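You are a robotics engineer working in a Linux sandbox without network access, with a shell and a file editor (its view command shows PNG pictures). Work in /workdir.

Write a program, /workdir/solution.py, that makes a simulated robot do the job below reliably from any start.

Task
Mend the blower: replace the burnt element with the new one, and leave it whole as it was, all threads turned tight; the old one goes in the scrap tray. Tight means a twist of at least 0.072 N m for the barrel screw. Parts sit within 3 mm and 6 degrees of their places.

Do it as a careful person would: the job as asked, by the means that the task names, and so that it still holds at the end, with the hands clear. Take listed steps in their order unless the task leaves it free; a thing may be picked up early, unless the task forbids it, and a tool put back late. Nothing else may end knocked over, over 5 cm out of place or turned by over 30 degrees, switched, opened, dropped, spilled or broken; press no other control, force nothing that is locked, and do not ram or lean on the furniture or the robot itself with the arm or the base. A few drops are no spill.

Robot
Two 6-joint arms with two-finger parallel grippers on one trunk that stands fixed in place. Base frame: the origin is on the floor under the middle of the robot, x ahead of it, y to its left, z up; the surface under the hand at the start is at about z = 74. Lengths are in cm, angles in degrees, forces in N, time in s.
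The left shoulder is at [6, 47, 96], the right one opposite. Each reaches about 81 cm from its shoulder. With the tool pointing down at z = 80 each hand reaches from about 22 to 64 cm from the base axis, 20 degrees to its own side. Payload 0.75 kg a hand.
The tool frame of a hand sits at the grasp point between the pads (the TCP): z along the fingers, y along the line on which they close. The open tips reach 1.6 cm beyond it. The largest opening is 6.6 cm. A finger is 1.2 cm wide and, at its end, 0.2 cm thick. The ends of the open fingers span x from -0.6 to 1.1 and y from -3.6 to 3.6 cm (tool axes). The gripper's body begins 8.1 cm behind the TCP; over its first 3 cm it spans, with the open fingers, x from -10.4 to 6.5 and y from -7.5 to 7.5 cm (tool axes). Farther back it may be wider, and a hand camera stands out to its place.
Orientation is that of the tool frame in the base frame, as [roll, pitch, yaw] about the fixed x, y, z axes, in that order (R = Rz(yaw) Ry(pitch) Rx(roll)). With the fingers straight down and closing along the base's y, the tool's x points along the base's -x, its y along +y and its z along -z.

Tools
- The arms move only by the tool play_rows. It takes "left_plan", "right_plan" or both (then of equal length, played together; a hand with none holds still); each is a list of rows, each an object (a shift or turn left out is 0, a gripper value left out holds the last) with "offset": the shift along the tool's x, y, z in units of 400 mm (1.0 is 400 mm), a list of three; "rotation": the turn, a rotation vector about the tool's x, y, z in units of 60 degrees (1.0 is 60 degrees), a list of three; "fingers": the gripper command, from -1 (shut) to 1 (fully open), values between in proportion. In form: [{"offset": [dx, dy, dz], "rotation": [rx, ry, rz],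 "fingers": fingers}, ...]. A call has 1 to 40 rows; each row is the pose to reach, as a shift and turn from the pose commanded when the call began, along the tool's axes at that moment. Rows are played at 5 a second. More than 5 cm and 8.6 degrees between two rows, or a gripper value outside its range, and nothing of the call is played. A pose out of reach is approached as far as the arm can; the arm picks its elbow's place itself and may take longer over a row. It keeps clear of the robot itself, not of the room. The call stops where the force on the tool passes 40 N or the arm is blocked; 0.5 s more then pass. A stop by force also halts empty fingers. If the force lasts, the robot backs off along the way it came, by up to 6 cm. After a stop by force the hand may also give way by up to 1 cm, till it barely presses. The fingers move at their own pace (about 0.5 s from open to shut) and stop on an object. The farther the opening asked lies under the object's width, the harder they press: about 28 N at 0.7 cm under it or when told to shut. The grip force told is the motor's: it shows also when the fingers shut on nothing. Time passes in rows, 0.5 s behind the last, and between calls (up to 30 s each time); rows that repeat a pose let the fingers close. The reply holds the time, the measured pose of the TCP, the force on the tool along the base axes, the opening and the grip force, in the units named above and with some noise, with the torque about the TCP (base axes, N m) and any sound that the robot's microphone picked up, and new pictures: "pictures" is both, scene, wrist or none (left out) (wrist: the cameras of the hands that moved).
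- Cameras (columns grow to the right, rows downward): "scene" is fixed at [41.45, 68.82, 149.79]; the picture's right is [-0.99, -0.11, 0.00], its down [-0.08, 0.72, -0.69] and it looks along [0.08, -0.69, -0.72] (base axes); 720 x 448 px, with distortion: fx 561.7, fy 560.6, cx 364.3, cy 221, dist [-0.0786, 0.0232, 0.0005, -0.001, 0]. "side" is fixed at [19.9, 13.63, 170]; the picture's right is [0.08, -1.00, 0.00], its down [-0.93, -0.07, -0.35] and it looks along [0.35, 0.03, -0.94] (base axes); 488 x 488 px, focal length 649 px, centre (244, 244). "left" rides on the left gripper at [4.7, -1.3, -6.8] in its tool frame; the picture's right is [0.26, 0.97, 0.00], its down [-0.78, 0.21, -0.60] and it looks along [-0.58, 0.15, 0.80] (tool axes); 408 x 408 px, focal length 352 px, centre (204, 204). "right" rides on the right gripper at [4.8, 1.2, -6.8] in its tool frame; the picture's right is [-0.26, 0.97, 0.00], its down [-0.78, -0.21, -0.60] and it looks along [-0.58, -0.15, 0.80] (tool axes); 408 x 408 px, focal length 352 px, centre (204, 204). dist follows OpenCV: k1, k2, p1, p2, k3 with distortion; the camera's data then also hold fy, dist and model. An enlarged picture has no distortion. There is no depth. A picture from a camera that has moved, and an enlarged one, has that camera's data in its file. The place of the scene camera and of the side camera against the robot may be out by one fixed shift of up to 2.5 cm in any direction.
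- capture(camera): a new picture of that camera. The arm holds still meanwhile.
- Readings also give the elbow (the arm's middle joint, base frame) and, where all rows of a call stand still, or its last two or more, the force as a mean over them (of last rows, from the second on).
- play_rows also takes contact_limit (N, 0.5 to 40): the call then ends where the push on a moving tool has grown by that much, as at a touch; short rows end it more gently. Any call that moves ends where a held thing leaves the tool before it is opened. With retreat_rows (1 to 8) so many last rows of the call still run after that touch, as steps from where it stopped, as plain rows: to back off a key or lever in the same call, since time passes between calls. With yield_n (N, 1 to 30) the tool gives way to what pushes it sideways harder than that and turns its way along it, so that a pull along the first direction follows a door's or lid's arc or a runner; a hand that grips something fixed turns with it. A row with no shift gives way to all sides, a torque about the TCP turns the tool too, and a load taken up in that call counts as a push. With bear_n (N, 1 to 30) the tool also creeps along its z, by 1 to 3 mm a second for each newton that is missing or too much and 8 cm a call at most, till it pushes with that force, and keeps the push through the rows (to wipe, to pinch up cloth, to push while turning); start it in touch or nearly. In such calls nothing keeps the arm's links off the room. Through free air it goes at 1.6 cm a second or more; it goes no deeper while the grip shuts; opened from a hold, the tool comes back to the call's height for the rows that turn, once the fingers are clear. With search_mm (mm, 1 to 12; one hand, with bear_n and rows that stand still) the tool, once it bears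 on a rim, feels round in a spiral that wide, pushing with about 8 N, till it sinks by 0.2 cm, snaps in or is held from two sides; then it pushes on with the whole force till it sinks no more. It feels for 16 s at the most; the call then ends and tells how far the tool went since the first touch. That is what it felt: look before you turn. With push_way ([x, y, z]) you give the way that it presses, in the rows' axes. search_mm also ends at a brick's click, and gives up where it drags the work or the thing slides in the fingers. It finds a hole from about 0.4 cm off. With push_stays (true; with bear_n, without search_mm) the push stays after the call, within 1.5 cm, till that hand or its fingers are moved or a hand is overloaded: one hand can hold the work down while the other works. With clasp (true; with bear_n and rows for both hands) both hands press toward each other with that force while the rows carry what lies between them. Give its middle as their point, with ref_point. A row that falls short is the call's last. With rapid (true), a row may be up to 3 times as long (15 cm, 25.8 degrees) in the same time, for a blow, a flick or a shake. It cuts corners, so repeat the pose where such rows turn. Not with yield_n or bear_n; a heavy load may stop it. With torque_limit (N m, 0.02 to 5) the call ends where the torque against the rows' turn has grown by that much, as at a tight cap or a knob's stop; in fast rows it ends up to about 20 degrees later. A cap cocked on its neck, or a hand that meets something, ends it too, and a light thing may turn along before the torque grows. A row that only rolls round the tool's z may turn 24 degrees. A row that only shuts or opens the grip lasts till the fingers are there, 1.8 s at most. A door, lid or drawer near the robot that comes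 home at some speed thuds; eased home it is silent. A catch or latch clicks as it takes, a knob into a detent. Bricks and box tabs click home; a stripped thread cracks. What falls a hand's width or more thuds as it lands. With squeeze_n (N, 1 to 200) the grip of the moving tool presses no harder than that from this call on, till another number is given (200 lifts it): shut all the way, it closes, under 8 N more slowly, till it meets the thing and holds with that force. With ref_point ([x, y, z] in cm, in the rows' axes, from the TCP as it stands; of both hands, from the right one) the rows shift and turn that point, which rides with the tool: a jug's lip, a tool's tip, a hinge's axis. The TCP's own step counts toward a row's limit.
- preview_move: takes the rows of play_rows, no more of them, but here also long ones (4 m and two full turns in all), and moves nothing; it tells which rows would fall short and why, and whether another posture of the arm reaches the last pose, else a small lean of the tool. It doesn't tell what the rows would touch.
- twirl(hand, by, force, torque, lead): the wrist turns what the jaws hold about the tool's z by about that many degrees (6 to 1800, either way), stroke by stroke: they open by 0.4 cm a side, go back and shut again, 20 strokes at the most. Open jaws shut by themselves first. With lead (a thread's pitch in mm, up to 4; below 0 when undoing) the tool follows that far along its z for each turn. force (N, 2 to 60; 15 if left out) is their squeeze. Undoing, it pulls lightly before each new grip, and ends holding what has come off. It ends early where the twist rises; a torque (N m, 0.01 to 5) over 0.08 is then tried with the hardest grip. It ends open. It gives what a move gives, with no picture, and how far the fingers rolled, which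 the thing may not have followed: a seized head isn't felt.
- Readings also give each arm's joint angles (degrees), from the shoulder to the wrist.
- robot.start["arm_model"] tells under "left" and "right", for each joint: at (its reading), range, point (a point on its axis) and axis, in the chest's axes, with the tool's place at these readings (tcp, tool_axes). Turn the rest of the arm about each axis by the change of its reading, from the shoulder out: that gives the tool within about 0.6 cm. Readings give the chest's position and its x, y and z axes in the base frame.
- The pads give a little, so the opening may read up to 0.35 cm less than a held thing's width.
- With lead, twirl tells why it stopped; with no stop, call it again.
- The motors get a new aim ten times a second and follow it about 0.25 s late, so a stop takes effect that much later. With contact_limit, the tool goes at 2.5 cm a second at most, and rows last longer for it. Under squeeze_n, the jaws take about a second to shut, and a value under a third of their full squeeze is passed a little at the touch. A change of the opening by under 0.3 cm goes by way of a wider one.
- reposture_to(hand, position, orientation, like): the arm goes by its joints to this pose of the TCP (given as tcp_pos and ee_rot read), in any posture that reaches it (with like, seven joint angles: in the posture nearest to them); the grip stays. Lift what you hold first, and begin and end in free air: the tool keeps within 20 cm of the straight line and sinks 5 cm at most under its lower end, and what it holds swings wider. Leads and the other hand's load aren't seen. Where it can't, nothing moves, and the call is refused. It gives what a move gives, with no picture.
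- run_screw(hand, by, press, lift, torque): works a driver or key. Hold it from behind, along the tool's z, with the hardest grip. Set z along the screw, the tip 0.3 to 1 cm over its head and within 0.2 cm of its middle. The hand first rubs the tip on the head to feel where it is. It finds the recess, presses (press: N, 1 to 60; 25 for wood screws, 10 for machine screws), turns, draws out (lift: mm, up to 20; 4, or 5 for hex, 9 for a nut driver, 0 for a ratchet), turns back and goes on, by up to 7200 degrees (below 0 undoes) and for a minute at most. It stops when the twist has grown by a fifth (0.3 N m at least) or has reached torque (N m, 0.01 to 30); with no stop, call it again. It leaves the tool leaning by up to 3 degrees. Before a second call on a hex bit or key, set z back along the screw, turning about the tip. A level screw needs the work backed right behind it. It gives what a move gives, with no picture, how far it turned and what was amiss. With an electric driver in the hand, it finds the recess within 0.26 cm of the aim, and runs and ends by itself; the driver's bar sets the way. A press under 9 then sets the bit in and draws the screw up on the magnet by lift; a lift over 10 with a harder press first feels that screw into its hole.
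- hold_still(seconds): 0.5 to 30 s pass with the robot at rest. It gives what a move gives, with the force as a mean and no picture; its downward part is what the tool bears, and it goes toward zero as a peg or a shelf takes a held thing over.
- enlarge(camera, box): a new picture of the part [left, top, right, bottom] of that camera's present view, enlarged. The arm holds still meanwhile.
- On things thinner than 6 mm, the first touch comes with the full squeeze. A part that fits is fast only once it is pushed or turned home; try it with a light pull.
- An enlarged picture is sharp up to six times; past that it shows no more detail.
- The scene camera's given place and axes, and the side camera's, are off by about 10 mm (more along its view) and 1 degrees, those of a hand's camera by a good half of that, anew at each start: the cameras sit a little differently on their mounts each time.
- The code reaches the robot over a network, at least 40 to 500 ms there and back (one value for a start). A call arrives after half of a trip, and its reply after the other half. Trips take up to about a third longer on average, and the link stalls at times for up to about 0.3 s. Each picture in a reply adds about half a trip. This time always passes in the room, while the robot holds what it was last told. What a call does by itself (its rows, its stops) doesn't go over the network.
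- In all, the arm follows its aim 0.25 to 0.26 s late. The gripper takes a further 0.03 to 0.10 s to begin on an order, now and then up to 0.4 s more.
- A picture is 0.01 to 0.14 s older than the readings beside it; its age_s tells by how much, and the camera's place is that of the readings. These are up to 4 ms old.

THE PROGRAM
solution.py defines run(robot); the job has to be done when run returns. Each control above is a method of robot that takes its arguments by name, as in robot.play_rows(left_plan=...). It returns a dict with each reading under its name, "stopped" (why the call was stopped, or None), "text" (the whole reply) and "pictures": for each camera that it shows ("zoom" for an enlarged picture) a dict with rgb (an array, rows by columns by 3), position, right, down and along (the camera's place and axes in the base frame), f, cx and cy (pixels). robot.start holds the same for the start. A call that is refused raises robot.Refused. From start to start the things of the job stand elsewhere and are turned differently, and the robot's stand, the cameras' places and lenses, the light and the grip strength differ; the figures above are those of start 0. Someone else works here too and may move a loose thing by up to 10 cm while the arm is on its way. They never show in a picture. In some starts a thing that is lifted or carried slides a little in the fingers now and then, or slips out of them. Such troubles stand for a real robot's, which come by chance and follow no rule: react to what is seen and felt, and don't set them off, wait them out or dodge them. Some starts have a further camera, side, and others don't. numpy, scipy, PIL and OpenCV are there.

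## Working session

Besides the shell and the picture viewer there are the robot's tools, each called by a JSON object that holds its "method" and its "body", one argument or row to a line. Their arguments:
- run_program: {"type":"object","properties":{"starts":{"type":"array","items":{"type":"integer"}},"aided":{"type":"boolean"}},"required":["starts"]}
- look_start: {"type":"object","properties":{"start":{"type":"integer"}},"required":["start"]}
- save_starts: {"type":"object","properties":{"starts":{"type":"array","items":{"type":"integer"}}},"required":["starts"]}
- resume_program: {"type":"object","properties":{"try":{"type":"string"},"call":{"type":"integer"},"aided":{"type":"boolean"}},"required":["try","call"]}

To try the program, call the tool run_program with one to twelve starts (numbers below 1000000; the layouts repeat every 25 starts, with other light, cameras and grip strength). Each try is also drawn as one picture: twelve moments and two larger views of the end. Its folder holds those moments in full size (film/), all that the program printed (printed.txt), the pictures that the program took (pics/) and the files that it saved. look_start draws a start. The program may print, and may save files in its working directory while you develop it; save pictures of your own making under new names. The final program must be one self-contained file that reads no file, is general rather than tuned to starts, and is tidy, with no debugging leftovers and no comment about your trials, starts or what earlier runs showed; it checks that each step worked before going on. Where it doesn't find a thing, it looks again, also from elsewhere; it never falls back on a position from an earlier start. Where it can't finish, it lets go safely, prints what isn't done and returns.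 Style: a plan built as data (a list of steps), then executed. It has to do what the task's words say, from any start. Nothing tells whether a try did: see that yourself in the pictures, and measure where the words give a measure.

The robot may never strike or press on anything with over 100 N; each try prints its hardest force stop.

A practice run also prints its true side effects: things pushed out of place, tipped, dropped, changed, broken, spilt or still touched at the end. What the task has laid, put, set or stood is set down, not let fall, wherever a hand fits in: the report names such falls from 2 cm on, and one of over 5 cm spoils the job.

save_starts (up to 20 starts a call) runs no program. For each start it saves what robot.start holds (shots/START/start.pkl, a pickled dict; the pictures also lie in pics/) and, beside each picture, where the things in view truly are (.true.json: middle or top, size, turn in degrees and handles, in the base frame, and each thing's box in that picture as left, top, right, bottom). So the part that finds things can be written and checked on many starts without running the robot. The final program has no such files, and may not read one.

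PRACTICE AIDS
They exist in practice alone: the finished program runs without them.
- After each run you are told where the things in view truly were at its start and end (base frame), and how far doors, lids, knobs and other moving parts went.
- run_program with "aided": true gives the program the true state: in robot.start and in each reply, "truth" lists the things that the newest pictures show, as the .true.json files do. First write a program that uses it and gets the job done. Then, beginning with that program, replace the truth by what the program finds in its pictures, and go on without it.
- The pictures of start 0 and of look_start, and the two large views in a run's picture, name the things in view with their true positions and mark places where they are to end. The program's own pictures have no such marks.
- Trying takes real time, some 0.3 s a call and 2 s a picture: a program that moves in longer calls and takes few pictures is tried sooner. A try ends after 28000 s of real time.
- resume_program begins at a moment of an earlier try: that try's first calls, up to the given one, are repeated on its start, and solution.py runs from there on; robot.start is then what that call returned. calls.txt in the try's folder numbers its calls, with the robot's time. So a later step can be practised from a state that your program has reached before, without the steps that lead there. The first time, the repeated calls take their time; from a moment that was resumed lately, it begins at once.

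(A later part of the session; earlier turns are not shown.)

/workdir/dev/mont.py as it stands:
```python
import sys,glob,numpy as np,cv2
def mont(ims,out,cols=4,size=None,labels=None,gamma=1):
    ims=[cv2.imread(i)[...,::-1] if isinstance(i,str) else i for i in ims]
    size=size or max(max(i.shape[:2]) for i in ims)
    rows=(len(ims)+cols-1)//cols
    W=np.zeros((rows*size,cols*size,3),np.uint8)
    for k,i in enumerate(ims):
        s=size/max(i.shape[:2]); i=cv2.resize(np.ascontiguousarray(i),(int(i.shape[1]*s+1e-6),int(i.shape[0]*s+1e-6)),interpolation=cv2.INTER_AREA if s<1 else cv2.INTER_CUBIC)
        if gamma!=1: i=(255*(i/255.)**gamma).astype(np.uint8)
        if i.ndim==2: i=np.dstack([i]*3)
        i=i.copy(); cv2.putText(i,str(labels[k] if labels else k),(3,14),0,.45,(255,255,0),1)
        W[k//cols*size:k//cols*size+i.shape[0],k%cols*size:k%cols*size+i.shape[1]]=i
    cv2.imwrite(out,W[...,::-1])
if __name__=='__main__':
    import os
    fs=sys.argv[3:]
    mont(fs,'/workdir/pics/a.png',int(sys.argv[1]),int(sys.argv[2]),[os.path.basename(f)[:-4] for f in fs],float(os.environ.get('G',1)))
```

```bash
cd /workdir && cat dev/src/i_hands.py; cat dev/drive.py dev/dbg.py solution.py dev/S.py
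```

```text
# ---------------------------------------------------------------- handling

# How far above its foot a thing is gripped from behind and from the side,
# the opening that the jaws then read, and how hard they squeeze.
Hold = collections.namedtuple("Hold", "behind beside width squeeze")
HOLDS = {"nozzle": Hold(2.55, 1.3, 3.15, 200), "guard": Hold(5.0, 4.2, 4.35, 20), "barrel": Hold(6.2, 2.8, 3.2, 15),
         "sleeve": Hold(4.2, 0.9, 2.75, 4), "burnt element": Hold(3.9, 0.75, 2.15, 25),
         "new element": Hold(3.9, 0.75, 2.15, 25), "driver": Hold(12.85, 10.9, 2.4, 200)}
# The play of a thing in the jaws, as a rule and after it has slid; and the larger slides, rolls and swings.
IN_JAWS = vec(0.1, 0.04, 0.1, 0.7, 1.5, 0.7)
SLID = vec(0.5, 0.05, 0.7, 1, 9, 7)
SLIPS = list(itertools.product((0, -1.5, 1.5), (0, 30, -30, 60), (0, 18, -18, 40, -40)))


class Hands(Eyes):
    """Picks things up, passes them from hand to hand and sets them down.

    The left hand holds things from behind, along their axis; the right one from the side.
    """

    def __init__(self, robot):
        super().__init__(robot)
        self.taken_from = {}

    def aim(self, thing, base, p, R, point=ORIGIN):
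        """What gives a held thing this pose on a base: a place, the tool's axes, and the tool's point for it."""
        at, axes = self.world.relative(base, None)
        return at + axes @ (p + R @ point), axes @ R @ thing.R.T, thing.p + thing.R @ point

    @staticmethod
    def grip_point(thing):
        """The point of a held thing's axis that is nearest to the TCP, in the thing's frame."""
        return Z * (-thing.p @ thing.R[:, 2])

    def back_off(self, arm):
        """Draws a hand back along its fingers until it is clear of everything."""
        room, (p, R) = Room(self.world, arm), arm.pose()
        for distance in range(16):
            goal = p - distance * R[:, 2]
            if min(room.clearance(goal, R), room.height(goal, R)) > 1.3:
                break
        if distance:
            arm.move(goal - 0.5 * R[:, 2], R, step=1.5)

    def close_in(self, arm, grip, look, back, aside=0):
        """Brings the open jaws to a grip from this far back, and to the camera's side; looks on the way."""
        p, R = grip()
        self.travel(arm, p + R @ vec(aside, 0, -back), R)
        for rest in (2.5, 0):
            look(rest)
            p, R = grip()
            arm.go(p - rest * R[:, 2], R, within=0.1, step=2)
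        look(None)
        arm.settle(*grip(), within=0.07)

    def shut(self, arm, thing):
        """Shuts the jaws on a thing, which from then on rides with the hand."""
        hold = HOLDS[thing.name]
        p, R = self.world.relative(thing, arm)
        arm.set_fingers(0, 6, squeeze_n=hold.squeeze)
        if abs(arm.gap - hold.width) > 0.45:
            arm.set_fingers(hold.width + 1.5)
            raise Trouble(f"the jaws missed the {thing.name}")
        point = Z * (-p @ R[:, 2])
        centred = swing(R[:, 2], R[:, 2] * (1, 0, 1)) @ R
        self.world.put(thing, arm, (p + R @ point) * (1, 0, 1) - centred @ point, centred, IN_JAWS, point)

    @staticmethod
    def is_gripped(thing):
        return thing.parent.gap > HOLDS[thing.name].width - 0.7

    def regard(self, thing, play=IN_JAWS):
        """Learns how a held thing sits in the jaws."""
        arm, world, pivot = thing.parent, self.world, self.grip_point(thing)
        if not self.is_gripped(thing):
            self.lose(thing, "has left the jaws")
        self.view = world.snap(arm)
        if not (world.make_out(arm, self.view, thing, (play, SLID), pivot, WELL_SEEN)
                or world.make_out(arm, self.view, thing, [SLID], pivot, WELL_SEEN + 0.1, SLIPS)):
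            raise Trouble(f"the {thing.name} does not show in the jaws")

    def release(self, thing, base, p, R, spread):
        """Opens the jaws on a thing that now rests on a base, and takes the hand away."""
        arm = thing.parent
        arm.set_fingers(arm.OPENING if abs(thing.R[2, 2]) > 0.8 else arm.gap + 1.2, 3)
        self.world.put(thing, base, p, R, spread, thing.model.middle)
        self.back_off(arm)

    def grip_from_above(self, thing, look):
        """The left hand grips a standing thing."""
        arm, world, height = self.left, self.world, HOLDS[thing.name].behind
        camera = heading(bearing(arm.chain.shoulder - world.place_of(thing)))
        if thing.name == "barrel":
            camera = along(world.relative(thing, None)[1][:, 0], camera)

        def grip():
            p, R = world.relative(thing, None)
            return p + R[:, 2] * height, frame(-R[:, 2], camera)

        arm.set_fingers(arm.OPENING)
        self.close_in(arm, grip, look, thing.model.top - height + 6, 5)
        self.shut(arm, thing)

    def pick_standing(self, thing):
        self.stand_by(self.right)
        self.grip_from_above(thing, lambda rest: self.check_on(self.left, thing, SHIFTED * (1 if rest else 0.2)))
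        self.back_off(self.left)
        self.regard(thing)

    def grip_from_side(self, room, thing, height, way):
        """The grip on a lying thing with the fingertips just off the mat, the camera toward its foot or top."""
        p, R = self.world.relative(thing, None)
        point = p + R[:, 2] * height
        axes = room.arm.leaned(point, frame(R[:, 2] * R[2, 2] - Z, -way * R[:, 2]), ORIGIN)
        return point + axes[:, 2] * min(room.height(point, axes) - 0.15, 0) / -axes[2, 2], axes

    def pick_lying(self, thing):
        """Picks a thing up from the side: if it can be done, so that it is ready to be handed over."""
        world, hold, choices = self.world, HOLDS[thing.name], []
        opening = hold.width + 1.6
        if thing.name == "new element":
            self.find_pins(thing)
        for arm in world.arms:
            room = Room(world, arm, opening, but=(thing, self.other(arm)))
            for height, way in itertools.product(hold.beside + vec(0, 1.9, 3.4), (1, -1)):
                p, R = self.grip_from_side(room, thing, height, way)
                q, lean = arm.joints_for(p, R), angle_between(R[:, 2], -Z)
                if q is not None and abs(q[5]) < 165 and lean < 40:
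                    ready = arm is self.right and way == 1 and height == hold.beside and lean < 11
                    merit = 10 * room.clearance(p, R, 0.5) + 2 * ready - 0.1 * lean - 0.1 * abs(height - thing.model.top / 2)
                    choices.append((merit, room, height, way))
        if not choices:
            raise Trouble(f"the {thing.name} is out of reach")
        _, room, height, way = max(choices, key=lambda choice: choice[0])
        arm = room.arm
        self.stand_by(self.other(arm))
        arm.set_fingers(arm.OPENING)

        def look(rest):
            self.check_on(arm, thing, SHIFTED * (1 if rest else 0.2))
            if rest == 0:
                arm.set_fingers(opening)

        self.close_in(arm, lambda: self.grip_from_side(room, thing, height, way), look, 11)
        rested = world.relative(thing, self.board)
        self.shut(arm, thing)
        self.taken_from.setdefault(thing.name, rested)
        p, R = arm.pose()
        arm.move(p + 2.5 * Z, R, step=1)
        self.regard(thing)

    def lowered(self, room, thing, p, R, floor):
        """The aim at which a held thing, or else a fingertip, meets the floor."""
        at, axes, about = self.aim(thing, self.board, p, R, thing.model.middle)
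        for _ in range(3):
            at = at + Z * (floor - room.height(at - axes @ about, axes))
            axes = room.arm.leaned(at, axes, about)
        return at, axes, about

    def set_down(self, thing, p, R, floor=0.0, look=()):
        """Sets a held thing down in this pose on the board; returns with the hand clear of it."""
        arm, world = thing.parent, self.world
        for height in (6, 1.5):
            at, axes, about = self.lowered(Room(world, arm), thing, p, R, floor)
            (self.travel if height > 2 else Arm.go)(arm, at + height * Z, axes, about)
            self.regard(thing)
            for other in (self.blower, self.board):
                world.observe(arm, self.view, other)
            for other in look:
                if not world.make_out(arm, self.view, other, [SHIFTED / 2], other.model.middle, 0.4):
                    self.lose(other, "is not where it was")
        room = Room(world, arm, arm.gap + 1.2)
        at, axes, about = self.lowered(room, thing, p, R, floor)
        arm.go(at + 0.5 * Z, axes, about, within=0.1, step=1)
        arm.nudge(at + 0.1 * Z, axes, about)
        arm.nudge(at - 0.25 * Z, axes, about, free=False)
        here, turned = world.relative(thing, self.board)
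        middle = here + turned @ thing.model.middle
        rested = swing(turned[:, 2], R[:, 2]) @ turned
        middle[2] = (p + R @ thing.model.middle)[2]
        self.release(thing, self.board, middle - rested @ thing.model.middle, rested, (0.2, 0.2, 0.03, 0.3, 0.3, 2))

    def free_spots(self, arm, merit):
        """Places on the mat, best first: clear of other things, and as the merit of their true place says."""
        room = Room(self.world, arm, but=self.world.arms)
        spots = np.array([(x, y, 0) for x in range(-14, 12, 2) for y in range(-36, 37, 2)], float)
        p, R = self.world.relative(self.board, None)
        places = spots @ R.T + p
        return spots[np.argsort([-merit(place, free) for place, free in zip(places, room.others.query(places + Z)[0])])]

    def park(self, thing):
        """Stands the thing in the left hand on a free place of the mat, turned as it is."""
        shoulder = self.left.chain.shoulder
        spot = self.free_spots(self.left, lambda place, free: min(free, 10)
                               - 0.03 * max(abs(norm((place - shoulder)[:2]) - 41) - 6, 0) ** 2 + 0.02 * place[1])[0]
        R = self.world.relative(thing, self.board)[1]
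        self.set_down(thing, spot, swing(R[:, 2], Z) @ R)

    def lay_down(self, thing, spots, floor, suits=lambda p, R: True, look=()):
        """Lays a thing that is held from the side at the first of these spots where the hand fits."""
        arm, world = thing.parent, self.world
        room = Room(world, arm, arm.gap + 1.2, but=[self.other(arm)])
        height, lying_axes = RESTS[thing.name][0]
        up = bearing(-thing.R[2])
        for spot in spots:
            choices = []
            for yaw in range(0, 360, 15):
                R = turn(Z * yaw) @ lying_axes @ turn(-Z * up)
                p = spot + (floor + height) * Z - R @ thing.model.middle
                at, axes, about = self.lowered(room, thing, p, R, floor)
                q = arm.joints_for(at - axes @ about, axes)
                slope = abs(np.degrees(np.arcsin((axes @ thing.R)[2, 2])))
                if q is not None and abs(q[5]) < 150 and slope < 7 and suits(p, R):
                    choices.append((room.clearance(at - axes @ about, axes, 1.5) - 0.002 * abs(q[5]) - 0.03 * slope, p, R))
            merit, p, R = max(choices, key=lambda choice: choice[0], default=(0, None, None))
            if merit > 0.7:
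                return self.set_down(thing, p, R, floor, look)
        raise Trouble(f"there is no place to lay the {thing.name}")

    def lay_handily(self, thing):
        """Lays a thing down where the right hand can pick it up well."""
        arm, right = thing.parent, self.right.chain.shoulder
        self.stand_by(self.other(arm))

        def merit(place, free):
            return (min(free, 5) - 0.4 * max(norm((place - right)[:2]) - 56, 0)
                    - 0.2 * max(norm((place - arm.chain.shoulder)[:2]) - 56, 0))

        def suits(p, R):
            at, axes = self.world.relative(self.board, None)
            return angle_between(-axes @ R[:, 2], (right - at - axes @ p) * (1, 1, 0)) < 125

        self.lay_down(thing, self.free_spots(arm, merit)[:40], 0, suits)

    def meeting(self, thing):
        """The pose in which the holder offers a thing: upright, over the mat, where both hands have room."""
        world, left, right, hold = self.world, self.left, self.right, HOLDS[thing.name]
        holder, best = thing.parent, (-np.inf, None)
        rooms = {arm: Room(world, arm, but=world.arms) for arm in world.arms}
        for x, y in itertools.product((-13, -9, -5), range(-32, 1, 3)):
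            spot = world.place_of(self.board, vec(x, y, 15))
            axis = unit(Z + 0.2 * heading(bearing(left.chain.shoulder - spot)))
            ahead = heading(bearing(spot - right.chain.shoulder))
            ahead = ahead - Z * (ahead @ axis) / axis[2]
            across = along(np.cross(axis, ahead), left.chain.shoulder - spot)
            poses = {right: (spot, frame(ahead, -axis)), left: (spot + (hold.behind - hold.beside) * axis, frame(-axis, across))}
            ends = [(arm, p - back * R[:, 2], R) for arm, (p, R) in poses.items()
                    for back in (0, 7 if arm is right else thing.model.top - hold.behind + 5)]
            if all(arm.joints_for(p, R) is not None for arm, p, R in ends):
                merit = (min(rooms[arm].clearance(p, R, 5) for arm, p, R in ends)
                         - 0.1 * norm(spot - left.chain.shoulder) + 0.03 * x)
                best = max(best, (merit, (spot, poses[holder][1])), key=lambda choice: choice[0])
        if best[1] is None:
            raise Trouble("there is no place for the hands to meet")
        spot, R = best[1]
        return spot, R @ swing(thing.R[:, 2], -X if holder is right else -Z), thing.p + thing.R[:, 2] * hold.beside

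    def hand_over(self, thing):
        """Passes a thing to the other hand, whose fingers close crosswise to those that hold it."""
        world, hold, giver = self.world, HOLDS[thing.name], thing.parent
        taker = self.other(giver)
        self.stand_by(taker)
        taker.set_fingers(taker.OPENING)
        self.travel(giver, *self.meeting(thing))
        self.regard(thing)

        def grip():
            (p, R), axes = world.relative(thing, None), giver.pose()[1]
            if taker is self.left:
                return p + R[:, 2] * hold.behind, frame(-R[:, 2], along(axes[:, 1], taker.chain.shoulder - p))
            ahead = frame(R[:, 2], along(axes[:, 1], p - taker.chain.shoulder))[:, 0]
            return p + R[:, 2] * hold.beside - 0.4 * ahead, frame(ahead, -R[:, 2])

        def look(rest):
            self.see(taker, giver)
            plays, pivot = (2 * IN_JAWS, 5 * IN_JAWS), self.grip_point(thing)
            if not world.make_out(taker, self.view, thing, plays, pivot, WELL_SEEN) and rest:
                raise Trouble(f"the {taker.side} camera does not show the {thing.name}")
            if not rest:
                self.see(giver, thing, taker)

        self.close_in(taker, grip, look, thing.model.top - hold.behind + 5 if taker is self.left else 7)
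        self.shut(taker, thing)
        giver.set_fingers(giver.OPENING, 3)
        self.back_off(giver)
        self.regard(thing)
        self.stand_by(giver)

    def is_held_well(self, thing):
        """Whether a thing sits in its hand as that hand is meant to hold it."""
        hold, (x, _, _) = HOLDS[thing.name], thing.p
        if thing.parent is self.right:
            return angle_between(thing.R[:, 2], -X) < 14 and abs(self.grip_point(thing)[2] - hold.beside) < 0.5
        return (angle_between(thing.R[:, 2], -Z) < 9 and abs(self.grip_point(thing)[2] - hold.behind) < 1
                and (thing.name != "driver" or abs(x) < 0.45))

    def locate(self, thing):
        """Finds a thing that is lost. A part of the stack may have fallen onto its seat."""
        if thing.name in SEATS:
            self.check_blower()
            thing.model = MODELS[thing.name]
            self.world.put(thing, self.blower, SEATS[thing.name] * Z, UPRIGHT, (0.05, 0.05, 0.2, 1, 1, 3))
            if self.see(self.left, thing, around=self.world.place_of(thing, thing.model.middle), width=14) > 0.7:
                return
            thing.p = None
        self.seek(thing)

    def fetch(self, thing, arm):
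        """Gets a thing from wherever it is: into the left hand from behind, or the right one from the side."""
        for _ in range(9):
            if thing.p is None:
                self.locate(thing)
            elif thing.parent is self.blower:
                self.pull_off(thing)
            elif thing.parent is self.board:
                (self.pick_standing if thing.R[2, 2] > 0.9 else self.pick_lying)(thing)
            elif self.is_held_well(thing):
                if thing.parent is arm:
                    return
                self.hand_over(thing)
            elif angle_between(thing.R[:, 2], -Z) > 45:
                self.lay_handily(thing)
            elif RESTS[thing.name][0][1][2, 2] > 0.9:
                self.park(thing)
            else:
                self.hand_over(thing)
        raise Trouble(f"the {thing.name} cannot be gripped well")
CFG=json.load(open('/workdir/dev/cfg.json'))
globals().update(CFG.get('set',{}))
class Done(Exception): pass
import builtins
LOGF=open('log.txt','w',buffering=1); NOTES=[]
def print(*a,**k):
    builtins.print(*a,file=LOGF,**k)
    if a and str(a[0]).startswith(('Setback','Not done','The blower','LEFT','END','TROUBLE')): NOTES.append('@%d '%CALLS[0]+' '.join(map(str,a))[:110])
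_attempt=Job.attempt; NEXT=[0]; T0=time.time()
def attempt(self,action,*args):
    step=(action,*args); k=NEXT[0]; own=k<len(PLAN) and PLAN[k]==step
    if own and k>=CFG.get('end',99): raise Done
    print('STEP',k if own else '-',action,*args,'call',CALLS[0],'t',self.link.readings['time'],'real',round(time.time()-T0),flush=True)
    r=_attempt(self,action,*args)
    if r is None and own: NEXT[0]+=1
    dump(self,'c%d.pkl'%CALLS[0],step=NEXT[0],trouble=r is not None)
    open('states.txt','a').write('%s %s c%d.pkl\n'%(self.link.readings['time'],','.join(map(str,self.link.readings['left_tcp_pos'])),CALLS[0]))
    if r is not None:
        import traceback; print('   at',' > '.join('%s:%d'%(f.name,f.lineno) for f in traceback.extract_tb(r.__traceback__)[1:] if f.name!='g'),'call',CALLS[0])
    elif TRUTH and args and args[0] in TN: compare(self,'blower',args[0])
    if r is not None and CFG.get('halt'): print('TROUBLE',r); raise Done
    return r
Job.attempt=attempt
_run=run
def run(robot):
    VERB[0]=CFG.get('verb',1); print('wall',time.strftime('%H:%M:%S')); job=None
    try:
        if robot.start['time']==0: return _run(robot)
        if 'state' in CFG: name=glob.glob('/workdir/runs/'+CFG['state'])[0]
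        else:
            key='%s %s '%(robot.start['time'],','.join(map(str,robot.start['left_tcp_pos'])))
            name=[os.path.dirname(f)+'/'+l.split()[2] for f in sorted(glob.glob('/workdir/runs/*/states.txt')) for l in open(f) if l.startswith(key)][-1]
        S=pickle.load(open(name,'rb')); job=restore(Job,robot,name); NEXT[0]=CFG.get('step',S.get('step')); print('resumed',name)
        if CFG.get('exp'):
            exec(open('/workdir/dev/'+CFG['exp']).read(),globals()); return experiment(job)
        if S.get('trouble'): job.attempt('recover')
        print('LEFT',list(execute(job,PLAN[NEXT[0]:])))
    except Done: pass
    finally:
        savelog(); print('END call',CALLS[0],'real',round(time.time()-T0),'wall',time.strftime('%H:%M:%S'),'cpu',round(time.process_time()),'cwd',os.getcwd(),'MB',__import__('resource').getrusage(0).ru_maxrss//1024,{k:np.round(v).tolist() for k,v in SPENT.items()}); builtins.print('\n'.join(NOTES if len(NOTES)<9 else NOTES[:4]+['...']+NOTES[-4:]))
# development hooks: logging of observations, truth comparison, state pickles
import json,os
NPIC=[0]; SPENT={}; LOG=[]; CALLS=[0]; VERB=[1]; TRUTH={}; PLAYS=[]; SCREWS=[]
_call=Link.call
def call(self,name,**kw):
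    t0=time.time(); s0=self.readings['time']; r=_call(self,name,**kw); CALLS[0]+=1; NPIC[0]+=name in('capture','enlarge'); e=SPENT.setdefault(name,[0,0,0]); e[0]+=1; e[1]+=time.time()-t0; e[2]+=self.readings['time']-s0
    for t in r.get('truth',[]):
        if 'centre' in t: TRUTH[t['name']]=dict(t,call=CALLS[0])
    s=[(t['centre'],t['yaw'],t['tilt']) for t in r.get('truth',[]) if 'barrel screw' in t['name'] and 'centre' in t]
    if s: SCREWS[:]=s
    if r.get('stopped') and VERB[0]: print('      ! call',CALLS[0],r['stopped'][:90])
    h=[l for l in r.get('text','').split('\n') if 'heard' in l]
    if h and VERB[0]: print('      ~ call',CALLS[0],h)
    return r
Link.call=call
def _all(w,arm):
    LOG[-1]['all']={t.name:w.seen_from(arm,t) for t in w.things.values() if t.p is not None}
    LOG[-1]['sketch']=[t.name for t in w.things.values() if t.model is not MODELS[t.name]]
    LOG[-1]['hands']=[(h.gap,*w.seen_from(arm,h)) for h in w.arms]
_match=World.match
def match(self,arm,view,item):
    p0,R0=self.seen_from(arm,item)
    f,lesson=_match(self,arm,view,item); p,R=lesson[:2]
    name=item.side+' hand' if isinstance(item,Arm) else item.name
    if not getattr(view,'logged',0):
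        view.logged=1; LOG.append(dict(view=dict(k=NPIC[0],f=view.f,cx=view.centre[0]+.5,cy=view.centre[1]+.5),call=CALLS[0],arm=arm.side,gap=arm.gap,items=[])); _all(self,arm)
    LOG[-1]['items'].append((name,p0,R0,p,R,f))
    if name not in LOG[-1]['all']: _all(self,arm)
    if VERB[0]>1: print('      obs',CALLS[0],arm.side[0],name,'%.2f'%f,'d',R.T@(p-p0),R.T@rotvec(R@R0.T))
    return f,lesson
World.match=match
_learn=World.learn
def learn(self,viewer,*a):
    _learn(self,viewer,*a)
    if isinstance(viewer,Arm): _all(self,viewer)
World.learn=learn
_play=Arm.play
def play(self,path,free=True,boost=1.0):
    q0,s0=self.q,self.play_state.copy(); _play(self,path,free,boost); PLAYS.append((CALLS[0],self.side,q0,s0,path[-1],len(path),free,boost,self.q,self.play_state.copy()))
Arm.play=play
def savelog(name='log.pkl'):
    for e in LOG: e['view'].update(back=e['view']['k']-NPIC[0]-1,dir=os.getcwd())
    pickle.dump(LOG,open(name,'wb')); pickle.dump(PLAYS,open('plays.pkl','wb'))
def dump(job,name,**more):
    w=job.world; w.catch_up(); ref=lambda x:None if x is None else ('arm',x.side) if isinstance(x,Arm) else ('thing',x.name)
    S=dict(more,time=job.link.readings['time'],tcp=job.link.readings['left_tcp_pos'],calls=CALLS[0],spread=w.spread,arms={a.side:(a.errors,a.play_state,w.joints[a],w.mounts[a]) for a in w.arms},
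       things={t.name:(ref(t.parent),t.p,t.R) for t in w.things.values()},model=job.link.robot.start['arm_model'],sketch=[t.name for t in w.things.values() if t.model is not MODELS[t.name]],
       notes={k:v for k,v in vars(job).items() if isinstance(v,(dict,list,float,int,np.ndarray))})
    pickle.dump(S,open(name,'wb'))
def restore(cls,robot,name):
    S=pickle.load(open(name,'rb')); robot.start['arm_model']=S['model']; robot.start['pictures']=START['pictures']
    job=cls(robot); w=job.world; CALLS[0]=S['calls']; w.spread=S['spread']
    for a in w.arms: a.errors,a.play_state,w.joints[a],w.mounts[a]=S['arms'][a.side]
    for n,(par,p,R) in S['things'].items():
        t=w[n]; t.p,t.R=p,R; t.parent=None if par is None else w[par[1]] if par[0]=='thing' else getattr(w,par[1])
    for n in S.get('sketch',[]): w[n].model=SKETCHES[n]
    n=S['notes']; job.last_seen.update(n.pop('last_seen')); vars(job).update(n); return job
TN={'new element':('new element',vec(0,0,2.15)),'burnt element':('burnt element',vec(0,0,2.15)),'tray':('scrap tray',vec(0,0,1.4)),'driver':('cross screwdriver',vec(0,0,10.2)),
    'nozzle':('nozzle',vec(0,0,2.2)),'guard':('heat guard',vec(0,0,2.9)),'barrel':('steel barrel',vec(0,0,3.75)),'sleeve':('sleeve',vec(0,0,2.9)),'blower':('hand blower',vec(3.75,0,-4.55))}
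def compare(job,*names):
    w=job.world; out=[]
    for n in names:
        T=[t for k,t in TRUTH.items() if TN[n][0] in k and ('hand blower'!=TN[n][0] or 'board' not in k)]
        if w[n].p is None or not T: out.append(n+' ?'); continue
        t=T[0]; p,R=w.relative(w[n],None)
        out.append('%s err%s tilt %.1f/%s yaw %.0f/%s%s'%(n,p+R@TN[n][1]-t['centre'],angle_between(R[:,2],Z),t['tilt'],bearing(R[:,0]) if R[2,2]>.7 else bearing(R[:,2]),t['yaw'],'' if t['call']==CALLS[0] else ' (old %d)'%(CALLS[0]-t['call'])))
    print('   =',CALLS[0],'; '.join(out))
_shut=Hands.shut
def shut(self,arm,thing):
    p,R=self.world.relative(thing,arm); sf=arm.set_fingers; gaps=[]
    arm.set_fingers=lambda *a,**k:(sf(*a,**k),gaps.append(arm.gap))[0]
    try: _shut(self,arm,thing)
    finally:
        del arm.set_fingers
        h=-p@R[:,2]
        if VERB[0]: print('   shut',CALLS[0],arm.side,thing.name,'gap',gaps[:1],'h %.2f'%h,'off',p+R[:,2]*h,'axis',R[:,2])
Hands.shut=shut

def _tr(name,part='centre'): return [t[part] for k,t in TRUTH.items() if name in k]
_stroke=Job.stroke
def stroke(self,screw,way):
    c=CALLS[0]; r=_stroke(self,screw,way)
    if VERB[0]: print('   stroke',CALLS[0],'n',CALLS[0]-c,screw,way,r,'M',self.left.read('moment')[2],'q7',round(self.left.q[5]),'pre',self.world.relative(self.world['driver'],self.blower)[0]-SCREW_HOLES[screw],end=' ')
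    return r
Job.stroke=stroke
_touch=World.touch
def touch(self,thing,base,place,within):
    p=self.relative(thing,base)[0]-place; t0=thing.p; _touch(self,thing,base,place,within)
    if VERB[0]: print('TOUCH' if within[0]>1 else 'sat',p,'tip',thing.p,'d',thing.p-t0,end='\n' if within[0]>1 else ' ')
World.touch=touch
_lift=Job.lift_bit
def lift_bit(self,screw):
    if VERB[0]: print('at',self.world.relative(self.world['driver'],self.blower)[0]-SCREW_HOLES[screw],'fit',' '.join('%s%.0f'%(i[0][:3],100*i[5]) for i in LOG[-1]['items']),[s[0][2] for s in SCREWS])
    _lift(self,screw)
Job.lift_bit=lift_bit
_sight=Job.sight_tip
def sight_tip(self):
    d=self.world['driver']; p0=d.p; _sight(self)
    if VERB[0]: print('   sight',CALLS[0],d.p,'d',d.p-p0,'roll %.0f'%bearing(d.R[:,0]),'gap',self.left.gap,'fit',[round(i[5],2) for e in LOG[-2:] for i in e['items']])
Job.sight_tip=sight_tip
_gauge=Job.gauge
def gauge(self,thing,*a):
    h=_gauge(self,thing,*a); p,R=self.world.relative(thing,self.blower)
    if VERB[0]: print('   gauge',CALLS[0],thing.name,p,rotvec(R),'fit',' '.join('%s%.0f'%(i[0][:3],100*i[5]) for i in LOG[-1]['items'] if i[5] is not None),'F',self.left.read('wrist_force'))
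    return h
Job.gauge=gauge
def traced(cls,name):
    f=getattr(cls,name)
    def g(self,*a,**k):
        if VERB[0]: print('  >',CALLS[0],name,*[x.name for x in a if isinstance(x,Thing)],flush=True)
        return f(self,*a,**k)
    setattr(cls,name,g)
for _n in 'seek locate pick_lying pick_standing lay_handily hand_over park pull_off find_pins check_blower is_fast'.split(): traced(Job,_n)
exec(open('/workdir/dev/S.py').read()); exec(open('/workdir/dev/dbg.py').read()); exec(open('/workdir/dev/drive.py').read())
import glob,pickle,sys,time
for _f in sorted(glob.glob('/workdir/dev/src/[a-y]_*.py')): exec(compile(open(_f).read(),_f,'exec'))
np.set_printoptions(precision=2,suppress=True,linewidth=200)
START=pickle.load(open('/workdir/shots/0/start.pkl','rb'))
def slim(r): return {k:v for k,v in r.items() if k not in('pictures','text')}
def arms(robot):
    if 'arm_model' not in robot.start: robot.start['arm_model']=START['arm_model']
    k=Link(robot); return k,Arm(k,'left'),Arm(k,'right')
def truth(k,name):
    return [t for t in k.readings.get('truth',[]) if name in t['name'] and 'centre' in t]
def brief(k,name): print('     ',[(t['name'][:9],t['centre'],t['yaw'],t['tilt']) for t in truth(k,name)])
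def extra(k):
    L=[l for l in k.readings['text'].split('\n') if not l.startswith(('time:','left_','right_','chest','left joints','right joints'))]
    if L: print('   TEXT',L)
def show(A,tag=''):
    print(tag,'t',A.link.readings['time'],A.read('tcp_pos'),A.read('ee_rot'),'F',A.read('wrist_force'),'M',A.read('moment'),'gap',A.gap,A.link.readings['stopped'] or '')
def Rm(e): return Rotation.from_euler('xyz',e,degrees=True).as_matrix()
def spin(A,tip,ax,ang,P=None,step=8.,dz=0):
    p0,R0=A.pose(); P=p0+R0@tip if P is None else P; a=R0@ax; n=int(max(1,np.ceil(abs(ang)/step))); Q=[]; q=A.q
    for i in range(1,n+1):
        R=turn(a*ang*i/n)@R0; q=A.reach(P+a*dz*i/n-R@tip,R,q); Q.append(q)
    return Q
def cal0(L):
    L.errors[OFFSETS]=[0.3,0.45,-2.2,0,-2.1,0.4]
    G=turn([1.5,1.5,0])@downward(180); tip=vec(0,.05,12.85); S=vec(45.13,27.69,85.3)+[.09,.08,0]
    q=L.chain.solve(S-G@tip,G); p,R=L.pose_at(q); L.errors[18:21]=vec(45.5,27.1,85.2)-p-R@tip
    return L.errors[18:21],R[:,2]
def tr(k,*names):
    out=[]
    for n in names:
        for t in truth(k,n): out.append('%s %s y%s t%s'%(t['name'].split()[-1][:4],t['centre'],t['yaw'],t['tilt']))
    print('    ','; '.join(out),(k.readings['stopped'] or '')[:60],[l for l in k.readings['text'].split('\n') if 'heard' in l] or '')
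```

```bash
cd /workdir && nproc && free -g | head -2 && ls runs/069_start52 | head -50 && awk '/STEP 15/{f=1} f' runs/069_start52/log.txt | cut -c1-200 | head -90
```

```text
2
               total        used        free      shared  buff/cache   available
Mem:               3           0           3           0           0           3
c1005.pkl
c1011.pkl
c106.pkl
c1115.pkl
c1121.pkl
c1227.pkl
c1233.pkl
c1358.pkl
c1364.pkl
c1394.pkl
c1395.pkl
c15.pkl
c19.pkl
c327.pkl
c37.pkl
c41.pkl
c45.pkl
c50.pkl
c510.pkl
c540.pkl
c576.pkl
c605.pkl
c665.pkl
c7.pkl
c78.pkl
c872.pkl
c878.pkl
calls.txt
film
film.png
log.pkl
log.txt
pics
plays.pkl
printed.txt
solution.py
states.txt
STEP 15 put_on new element call 665 t 926.1 real 1124
  > 665 pick_lying new element
  > 665 find_pins new element
   shut 698 left new element gap [2.16] h 2.79 off [-0.25  0.25  1.32] axis [-0.98 -0.03 -0.18]
  > 700 lay_handily new element
  > 713 pick_lying new element
  > 713 find_pins new element
   shut 734 right new element gap [2.16] h 0.74 off [ 0.   -0.    0.48] axis [-1. -0.  0.]
  > 736 hand_over new element
   shut 752 left new element gap [2.16] h 3.89 off [ 0.05  0.02 -0.  ] axis [-0. -0. -1.]
   gauge 760 new element [ 0.17 -0.11  3.45] [-0.62 -0.41  0.61] fit blo98 boa100 new91 F [-13.2, 8.5, -2.0]
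   gauge 764 new element [0.05 0.01 1.32] [0.01 0.05 0.23] fit blo99 boa100 new92 F [13.9, -8.0, -0.8]
   gauge 767 new element [-0.02  0.02  1.31] [0.09 0.12 0.52] fit blo99 boa100 new91 F [12.2, -7.3, -3.3]
   gauge 771 new element [ 0.   -0.03  0.88] [-0.01 -0.09  0.39] fit blo99 boa100 new91 F [1.6, 0.2, 8.6]
   gauge 775 new element [-0.06 -0.01  1.12] [0.14 0.2  0.27] fit blo99 boa100 new92 F [1.0, 0.6, -4.4]
   gauge 787 new element [0.09 0.07 0.93] [0.36 0.08 0.09] fit blo100 boa100 new92 F [5.8, -2.8, 10.0]
   gauge 797 new element [0.16 0.15 1.11] [ 0.32 -0.01  0.47] fit blo99 boa100 new93 F [1.4, -0.7, -5.3]
   gauge 809 new element [0.01 0.04 0.92] [-0.13  0.    0.15] fit blo97 boa100 new91 F [-8.8, 5.1, 7.7]
   gauge 815 new element [0.02 0.11 1.16] [-0.16  0.15  0.24] fit blo96 boa100 new92 F [7.5, -5.0, -1.2]
   gauge 826 new element [0.06 0.08 0.93] [0.28 0.75 0.16] fit blo98 boa100 new93 F [-5.0, 3.3, 10.7]
   gauge 831 new element [-0.06  0.11  1.16] [ 0.26  0.66 -0.16] fit blo99 boa100 new91 F [15.7, -9.3, -2.2]
   gauge 835 new element [-0.06  0.09  0.92] [-0.09  0.07 -0.17] fit blo99 boa100 new90 F [7.0, -4.4, 13.0]
   gauge 840 new element [-0.04  0.05  1.12] [ 0.   -0.09  0.02] fit blo99 boa100 new89 F [3.3, -1.4, -5.3]
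   gauge 852 new element [-0.12 -0.03  0.88] [-0.39 -0.06  0.23] fit blo100 boa100 new89 F [6.6, -4.3, 12.4]
   gauge 857 new element [-0.05 -0.09  1.15] [ 0.15 -0.1  -0.1 ] fit blo100 boa100 new89 F [-4.1, 2.8, 0.8]
   gauge 861 new element [ 0.01 -0.25  0.93] [-0.43 -0.18  0.06] fit blo99 boa100 new90 F [-2.6, 1.2, 9.2]
   gauge 865 new element [0.08 0.03 1.29] [ 0.08 -0.16 -0.09] fit blo99 boa100 new91 F [-0.5, 0.9, -5.5]
   gauge 872 new element [ 0.17 -0.09  0.93] [-0.08 -0.29 -0.03] fit blo100 boa100 new92 F [6.3, -2.8, 14.5]
   at put_on:143 > start_on:129 call 872
Setback in 'put on new element': the new element does not go on
STEP - recover call 872 t 1161.1 real 1381
  > 876 check_blower
STEP 15 put_on new element call 878 t 1172.5 real 1392
   gauge 881 new element [ 0.17 -0.13  3.07] [-0.04 -0.47 -0.27] fit blo100 boa100 new91 F [1.7, -0.9, 2.6]
   gauge 884 new element [ 0.03 -0.09  1.42] [-0.34 -0.17 -0.03] fit blo99 boa100 new93 F [1.6, -2.3, 4.4]
   gauge 891 new element [-0.07 -0.04  1.14] [ 0.09  0.13 -0.12] fit blo99 boa100 new92 F [14.2, -8.0, -3.9]
   gauge 903 new element [ 0.04 -0.02  0.91] [ 0.01 -0.27  0.11] fit blo99 boa100 new91 F [3.7, -2.0, 11.9]
   gauge 907 new element [ 0.04 -0.08  1.38] [ 0.12 -0.14  0.15] fit blo99 boa100 new90 F [-2.6, 1.9, -3.7]
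   gauge 919 new element [ 0.26 -0.13  0.92] [-0.22 -0.57 -0.14] fit blo98 boa100 new90 F [2.2, -1.9, 9.3]
   gauge 922 new element [ 0.06 -0.05  1.02] [-0.21 -0.05  0.03] fit blo99 boa100 new91 F [13.7, -8.1, -1.3]
   gauge 934 new element [ 0.07 -0.08  0.93] [-0.12 -0.27 -0.13] fit blo99 boa100 new92 F [-5.5, 3.1, 7.2]
   gauge 940 new element [0.1  0.09 1.23] [ 0.17 -0.28 -0.11] fit blo99 boa100 new93 F [15.0, -7.7, -2.1]
   gauge 952 new element [0.13 0.06 0.94] [-0.44 -0.01  0.08] fit blo99 boa100 new94 F [3.2, -1.9, 9.8]
   gauge 956 new element [-0.09  0.09  1.15] [ 0.17  0.1  -0.06] fit blo99 boa100 new95 F [12.3, -7.0, -3.0]
   gauge 968 new element [ 0.01 -0.    0.92] [-0.46  0.8   0.25] fit blo99 boa100 new93 F [6.9, -4.3, 14.3]
   gauge 974 new element [-0.09 -0.03  1.27] [ 0.01 -0.12 -0.21] fit blo100 boa100 new95 F [1.2, -0.7, -7.1]
   gauge 978 new element [-0.12  0.    0.91] [-0.92  0.68  0.26] fit blo100 boa100 new92 F [0.1, 0.3, 9.3]
   gauge 982 new element [ 0.01 -0.13  1.24] [ 0.11 -0.23 -0.02] fit blo100 boa100 new91 F [-0.2, -0.5, -4.4]
   gauge 994 new element [ 0.03 -0.12  0.9 ] [-0.21 -0.37 -0.02] fit blo100 boa100 new93 F [-1.7, 0.5, 11.5]
   gauge 1001 new element [ 0.01 -0.08  1.27] [-0.06  0.06 -0.14] fit blo100 boa100 new94 F [-1.7, 1.4, -6.2]
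   gauge 1005 new element [ 0.13 -0.18  0.91] [-0.54 -0.31 -0.26] fit blo99 boa100 new93 F [-2.0, 2.0, 10.1]
   at put_on:143 > start_on:129 call 1005
Setback in 'put on new element': the new element does not go on
STEP - recover call 1005 t 1285.3 real 1512
  > 1009 check_blower
STEP 15 put_on new element call 1011 t 1297.0 real 1522
   gauge 1014 new element [0.13 0.05 2.92] [ 0.3  -0.12  0.12] fit blo99 boa100 new92 F [3.2, -1.0, 2.7]
   gauge 1017 new element [-0.02  0.03  1.5 ] [0.07 0.03 0.2 ] fit blo99 boa100 new93 F [2.9, -1.9, 2.2]
   gauge 1023 new element [-0.03 -0.04  1.22] [-0.05  0.19 -0.15] fit blo100 boa100 new94 F [-0.3, -0.4, -3.7]
   gauge 1035 new element [ 0.02 -0.04  0.93] [-0.11 -0.19 -0.12] fit blo100 boa100 new94 F [-3.2, 2.3, 10.0]
   gauge 1039 new element [ 0.02 -0.04  1.19] [-0.04 -0.11 -0.07] fit blo100 boa100 new94 F [5.1, -2.7, -2.5]
   gauge 1051 new element [ 0.23 -0.14  0.94] [-0.44 -0.54 -0.23] fit blo100 boa100 new93 F [5.7, -4.0, 12.1]
   gauge 1055 new element [ 0.09 -0.    1.39] [-0.08  0.07  0.1 ] fit blo100 boa100 new93 F [-2.2, 2.3, -5.3]
   gauge 1060 new element [ 0.2  -0.01  0.93] [-0.37 -0.25  0.2 ] fit blo100 boa100 new94 F [3.6, -3.2, 12.9]
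   gauge 1065 new element [0.09 0.09 1.33] [ 0.14 -0.03 -0.19] fit blo99 boa100 new94 F [-1.6, 0.7, -4.0]
   gauge 1076 new element [0.16 0.04 0.93] [-0.27 -0.18 -0.24] fit blo100 boa100 new94 F [6.9, -5.4, 13.7]
   gauge 1081 new element [0.04 0.07 1.38] [ 0.1  -0.05 -0.22] fit blo99 boa100 new92 F [-1.4, 2.1, -6.3]
   gauge 1086 new element [0.1  0.02 0.93] [-0.17 -0.44 -0.24] fit blo100 boa100 new91 F [6.4, -3.6, 12.6]
   gauge 1090 new element [-0.15 -0.03  1.15] [-0.23  0.22 -0.13] fit blo100 boa100 new92 F [0.0, 0.3, -7.1]
   gauge 1096 new element [ 0.02 -0.05  0.95] [-0.2  -0.44 -0.16] fit blo100 boa100 new92 F [-3.3, 2.7, 9.8]
   gauge 1104 new element [-0.06 -0.11  1.32] [ 0.09 -0.05  0.01] fit blo100 boa100 new93 F [1.3, -0.3, -4.3]
   gauge 1108 new element [ 0.03 -0.2   0.94] [-0.11 -0.3  -0.16] fit blo100 boa100 new93 F [1.3, -1.1, 9.4]
   gauge 1111 new element [ 0.06 -0.07  1.12] [ 0.01  0.   -0.3 ] fit blo99 boa100 new94 F [-2.2, 0.3, -5.0]
   gauge 1115 new element [0.08 0.04 0.93] [0.07 0.04 0.4 ] fit blo100 boa100 new93 F [5.9, -3.2, 14.1]
   at put_on:143 > start_on:129 call 1115
Setback in 'put on new element': the new element does not go on
STEP - recover call 1115 t 1388.3 real 1628
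  > 1119 check_blower
STEP 15 put_on new element call 1121 t 1400.2 real 1639
   gauge 1124 new element [ 0.17 -0.07  2.9 ] [ 0.12  0.   -0.29] fit blo99 boa100 new90 F [1.2, -0.6, 3.5]
   gauge 1128 new element [-0.01  0.01  1.4 ] [-0.23  0.07  0.37] fit blo99 boa100 new92 F [-12.5, 7.9, -2.0]
   gauge 1134 new element [ 0.04 -0.03  1.3 ] [-0.19 -0.04 -0.03] fit blo99 boa100 new93 F [-13.1, 7.0, -2.0]
   gauge 1143 new element [0.02 0.01 0.92] [-0.78  1.65 -0.34] fit blo100 boa100 new96 F [4.9, -3.4, 13.0]
   gauge 1147 new element [ 0.01 -0.04  1.06] [-0.04  0.41  0.2 ] fit blo100 boa100 new94 F [15.0, -9.9, -0.9]
   gauge 1151 new element [0.05 0.02 0.96] [ 0.04 -0.3  -0.58] fit blo99 boa100 new93 F [6.5, -3.6, 11.0]
   gauge 1155 new element [ 0.03 -0.05  1.09] [-0.03  0.14  0.03] fit blo98 boa100 new93 F [-2.3, 1.2, 0.9]
   gauge 1160 new element [ 0.16 -0.02  0.95] [-0.5   0.11 -0.25] fit blo99 boa100 new96 F [5.7, -3.9, 11.6]
   gauge 1167 new element [0.01 0.09 1.1 ] [-0.15  0.06 -0.17] fit blo99 boa100 new94 F [3.8, -1.0, 1.2]
   gauge 1171 new element [0.01 0.12 0.94] [-0.18 -0.01 -0.3 ] fit blo99 boa100 new94 F [-5.5, 5.0, 10.0]
   gauge 1178 new element [-0.05  0.12  1.38] [-0.06 -0.19 -0.2 ] fit blo99 boa100 new94 F [8.0, -4.3, -3.3]
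```

```bash
cd /workdir && cat dev/show.py; python3 dev/show.py 069_start52 3 440 713-735 760-775 2>&1 | tail -5
```

```text
# python3 dev/show.py run cols size call...   (overlay of logged views; no calls: all)
exec(open('/workdir/dev/tune.py').read())
run=(glob.glob('/workdir/runs/'+sys.argv[1])+glob.glob('/workdir/runs/%s*'%sys.argv[1]))[0]; L=pickle.load(open(run+'/log.pkl','rb')); sel=sys.argv[4:]
def want(c): return not sel or any((int(s.split('-')[0])<=c<=int(s.split('-')[-1])) for s in sel)
ims=[];lab=[]
for e in L:
    if not want(e['call']): continue
    v=View(unpack(e['view'])); names=[i[0] for i in e['items']]
    items=[((SKETCHES if n in e.get('sketch',[]) else MODELS)[n],*pr) for n,pr in e['all'].items() if n in names]; extra=[(MODELS[n],*pr) for n,pr in e['all'].items() if n not in names]
    for side,(g,p,R) in zip(('left','right'),e['hands']): (items if side+' hand' in names else extra).append((hand_model(g),p,R))
    if os.environ.get('RAW'): items=items[:0]; ims.append(v.rgb.astype(np.uint8))
    else: ims.append(overlay(v,items,scale=int(sys.argv[3])/v.size.max(),extra=extra,gamma=.8))
    lab.append('%d %s '%(e['call'],e['arm'][0])+' '.join('%s%.0f'%(i[0][:3],100*i[5]) for i in e['items'] if i[5] is not None))
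mont(ims,'/workdir/pics/a.png',int(sys.argv[2]),int(sys.argv[3]),lab)
  File "/workdir/dev/show.py", line 12, in <module>
    else: ims.append(overlay(v,items,scale=int(sys.argv[3])/v.size.max(),extra=extra,gamma=.8))
                     ~~~~~~~^^^^^^^^^^^^^^^^^^^^^^^^^^^^^^^^^^^^^^^^^^^^^^^^^^^^^^^^^^^^^^^^^^
  File "<string>", line 27, in overlay
KeyError: np.int64(2)
```

```bash
cd /workdir && cat dev/tune.py
```

```text
import sys,json,os
sys.path.insert(0,'/workdir/dev')
exec(open('/workdir/dev/S.py').read())
from mont import mont
def unpack(v): return v if 'rgb' in v else dict(v,rgb=cv2.imdecode(v['png'],cv2.IMREAD_COLOR) if 'png' in v else cv2.imread(sorted(glob.glob(v['dir']+'/pics/*.png'),key=lambda f:int(os.path.basename(f).split('_')[0]))[v['back']])[...,::-1].copy())
def loadpic(f):
    p=json.load(open(f[:-4]+'.json')); p['rgb']=cv2.imread(f)[...,::-1].copy(); return p
COL={ANY:(255,255,0),PALE:(255,255,255),DARK:(0,255,255),WARM:(255,0,0),COOL:(0,0,255),GREEN:(0,255,0),NOT_GREEN:(255,0,255)}
NOSCREEN=np.zeros((0,4,3))
def faces_of(items):
    F=[m.quads[m.solid&m.facing(-R.T@p)]@R.T+p for m,p,R in items]
    return np.concatenate(F) if F else NOSCREEN
def overlay(view,items,scale=2,gamma=.7,crop=None,extra=[],pad=20):
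    im=(255*(view.rgb/255)**gamma).astype(np.uint8); P=[];T=[]
    for k,(m,p,R) in enumerate(items):
        loc,n,t=view.trace(m,p,R,Screen(faces_of([x for j,x in enumerate(items) if j!=k]+extra),NOSCREEN),most=700)
        P.append(view.project(loc@R.T+p));T.append(t)
    x0=y0=0
    if crop is not None:
        Q=np.vstack([P[k] for k in crop])
        if len(Q):
            c=(Q.min(0)+Q.max(0))/2;h=int(min(np.ptp(Q,axis=0).max()/2+pad,view.size.min()/2-1)); c=np.clip(c,h,view.size-h-1).astype(int)
            x0,y0=c-h; im=im[y0:y0+2*h,x0:x0+2*h]; scale=scale*408/(2*h)
    im=cv2.resize(im,None,fx=scale,fy=scale,interpolation=cv2.INTER_CUBIC)
    for p,t in zip(np.vstack(P),np.concatenate(T)):
        q=(p-[x0,y0]+.5)*scale-.5
        cv2.circle(im,(int(q[0]*16),int(q[1]*16)),10,COL[t],-1,cv2.LINE_AA,4)
    return im
def anchor(model,loc):
    a,b=model.ends[:,0],model.ends[:,1]; d=b-a; L=np.maximum((d*d).sum(1),1e-9)
    t=np.clip((loc@d.T-(a*d).sum(1))/L,0,1)
    dist=(loc*loc).sum(1)[:,None]-2*(loc@a.T+t*(loc@d.T))+(a*a).sum(1)+2*t*(a*d).sum(1)+t*t*L
    e=dist.argmin(1); return e,t[np.arange(len(e)),e][:,None]
def lens(v,P):
    if not hasattr(v,'f0'): v.f0,v.c0=v.f,v.centre
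    v.f=v.f0*(1+P.get('df',0)/100); v.centre=v.c0+vec(P.get('dcx',0),P.get('dcy',0))*v.f0/352
def tune(scene,P,shots,sig,reaches=(8,6,4,3,3,2,2),fixed=(),psig=0.5,verbose=True):
    """scene(P,shot)->list of (model,p,R) in shot frame; shot: dict(view,group,p,R) ; groups share a 6-dof correction with prior sig (about frame origin).
    Items flagged by a 4th element False are only occluders."""
    names=[k for k in P if k not in fixed]; P0=dict(P); groups=sorted({s['group'] for s in shots}); n=len(names); N=n+6*len(groups)
    for s in shots: s.setdefault('p0',s['p']); s.setdefault('R0',s['R'])
    for reach in reaches:
        H=np.zeros((N,N));g=np.zeros(N);res=[];cache={}
        for s in shots:
            key=s.get('key')
            if key not in cache or key is None:
                cache[key]=[scene(P,s)]+[scene({**P,k:P[k]+1e-3},s) for k in names]
            S=cache[key]; v=s['view']; lens(v,P); place=lambda it:(it[0],s['p']+s['R']@it[1],s['R']@it[2])
            items=[place(it) for it in S[0]]; gi=n+6*groups.index(s['group']); s['res']=[]
            for k,(m,p,R) in enumerate(items):
                if len(S[0][k])>3: continue
                loc,nor,t=v.trace(m,p,R,Screen(np.concatenate([faces_of([x for j,x in enumerate(items) if j!=k]),s.get('things',NOSCREEN)]),s.get('screen',NOSCREEN)))
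                if len(loc)<3: continue
                pts=loc@R.T+p; pix=v.project(pts); miss,st=v.nearest_edges(pix,nor,t,reach)
                w=np.clip((st-1.5)/6,0,1)/(1+(miss/(.6*reach))**2)**2*0.3/.25
                J=np.zeros((len(loc),N)); J[:,gi:gi+6]=np.einsum('ni,nij->nj',nor,v.shifts(pts,s['p']))
                J[:,gi:gi+6]=J[:,gi:gi+6]
                e,u=anchor(m,loc); base=v.project((m.ends[e,0]*(1-u)+m.ends[e,1]*u)@R.T+p)
                for j in range(n):
                    m2,p2,R2=place(S[1+j][k]); lens(v,{**P,names[j]:P[names[j]]+1e-3})
                    J[:,j]=((v.project((m2.ends[e,0]*(1-u)+m2.ends[e,1]*u)@R2.T+p2)-base)*nor).sum(1)/1e-3
                lens(v,P); idx=np.r_[0:n,gi:gi+6]; Jc=J[:,idx]
                H[np.ix_(idx,idx)]+=(Jc.T*w)@Jc; g[idx]+=(Jc.T*w)@miss; r=np.where(st>3,miss,9); res.append(r); s['res'].append(r)
        for j,k in enumerate(names): H[j,j]+=1/psig**2; g[j]+=(P0[k]-P[k])/psig**2
        for i,G in enumerate(groups):
            s=[s for s in shots if s['group']==G][0]; d=np.r_[s['p0']-s['p'],rotvec(s['R0']@s['R'].T)]; W=np.linalg.inv(sig) if np.ndim(sig)==2 else np.diag(1/np.square(sig))
            H[n+6*i:n+6*i+6,n+6*i:n+6*i+6]+=W; g[n+6*i:n+6*i+6]+=W@d
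        d=np.linalg.solve(H,g)
        for j,k in enumerate(names): P[k]+=d[j]
        for s in shots:
            c=d[n+6*groups.index(s['group']):][:6]; s['p']=s['p']+c[:3]; s['R']=turn(c[3:])@s['R']
        r=np.abs(np.concatenate(res))
        if verbose: print(reach,'median %.2f in1 %.2f'%(np.median(r),(r<1).mean()),flush=True)
    sd=np.sqrt(np.diag(np.linalg.inv(H)))
    print(', '.join('%s=%.3f(%.3f)'%(k,P[k],e) for k,e in zip(names,sd)))
    return P
```

```bash
cd /workdir && sed -i 's/COL={ANY:/COL={RAGGED:(255,160,200),ANY:/' dev/tune.py && python3 dev/show.py 069_start52 4 400 713-735 760-768 2>&1 | tail -5; awk '/STEP 11/{f=1} /STEP 15/{exit} f' runs/069_start52/log.txt | cut -c1-200
```

```text
STEP 11 put_back driver call 510 t 711.1 real 873
  > 510 hand_over driver
   shut 523 right driver gap [2.54] h 10.92 off [0.   0.01 0.36] axis [-1.    0.01  0.01]
   = 540 blower err[ 0.13  0.47 -0.09] tilt 0.1/0 yaw 0/-90.0; driver err[ 0.34  0.07 -0.5 ] tilt 86.4/0 yaw -90/90.0
STEP 12 take_off barrel call 540 t 763.6 real 939
  > 540 pull_off barrel
   shut 557 left barrel gap [3.24] h 6.13 off [ 0.09  0.07 -0.  ] axis [-0. -0. -1.]
   gauge 561 barrel [ 0.06 -0.03  1.01] [-0.03 -0.08 -0.16] fit blo100 boa0 sle100 bar97 F [1.6, 1.1, -6.7]
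   = 576 blower err[ 0.17  0.27 -0.08] tilt 0.2/0 yaw 0/-90.0; barrel err[ 0.19  0.22 -0.14] tilt 0.1/0 yaw -90/180.0
STEP 13 take_off sleeve call 576 t 807.9 real 988
  > 576 pull_off sleeve
   shut 588 left sleeve gap [2.76] h 4.05 off [ 0.02  0.01 -0.  ] axis [ 0. -0. -1.]
   gauge 593 sleeve [-0.03  0.01  1.21] [-0.08  0.24  0.31] fit blo100 boa100 bur0 sle89 F [4.4, -2.1, -6.5]
  > 595 park sleeve
   = 605 blower err[ 0.2   0.3  -0.08] tilt 0.1/0 yaw 0/-90.0; sleeve err[ 0.34  0.11 -0.13] tilt 0.1/0 yaw 0/-90.0
STEP 14 scrap burnt element call 605 t 844.7 real 1033
  > 605 pull_off burnt element
   shut 617 left burnt element gap [2.16] h 3.79 off [-0.01 -0.07 -0.  ] axis [-0.  0. -1.]
      ~ call 618 ['heard: pop']
   gauge 621 burnt element [ 0.02 -0.    1.1 ] [-0.73 -0.97 -0.33] fit blo100 boa100 bur92 F [1.3, -0.2, -5.9]
  > 623 hand_over burnt element
   shut 642 right burnt element gap [2.16] h 0.78 off [0.   0.06 0.44] axis [-1. -0.  0.]
  > 661 seek burnt element
   = 665 blower err[ 0.18  0.32 -0.05] tilt 0.1/0 yaw 0/-90.0; burnt element err[ 1.09 -0.33 -0.33] tilt 89.7/90 yaw 141/-129.0
```

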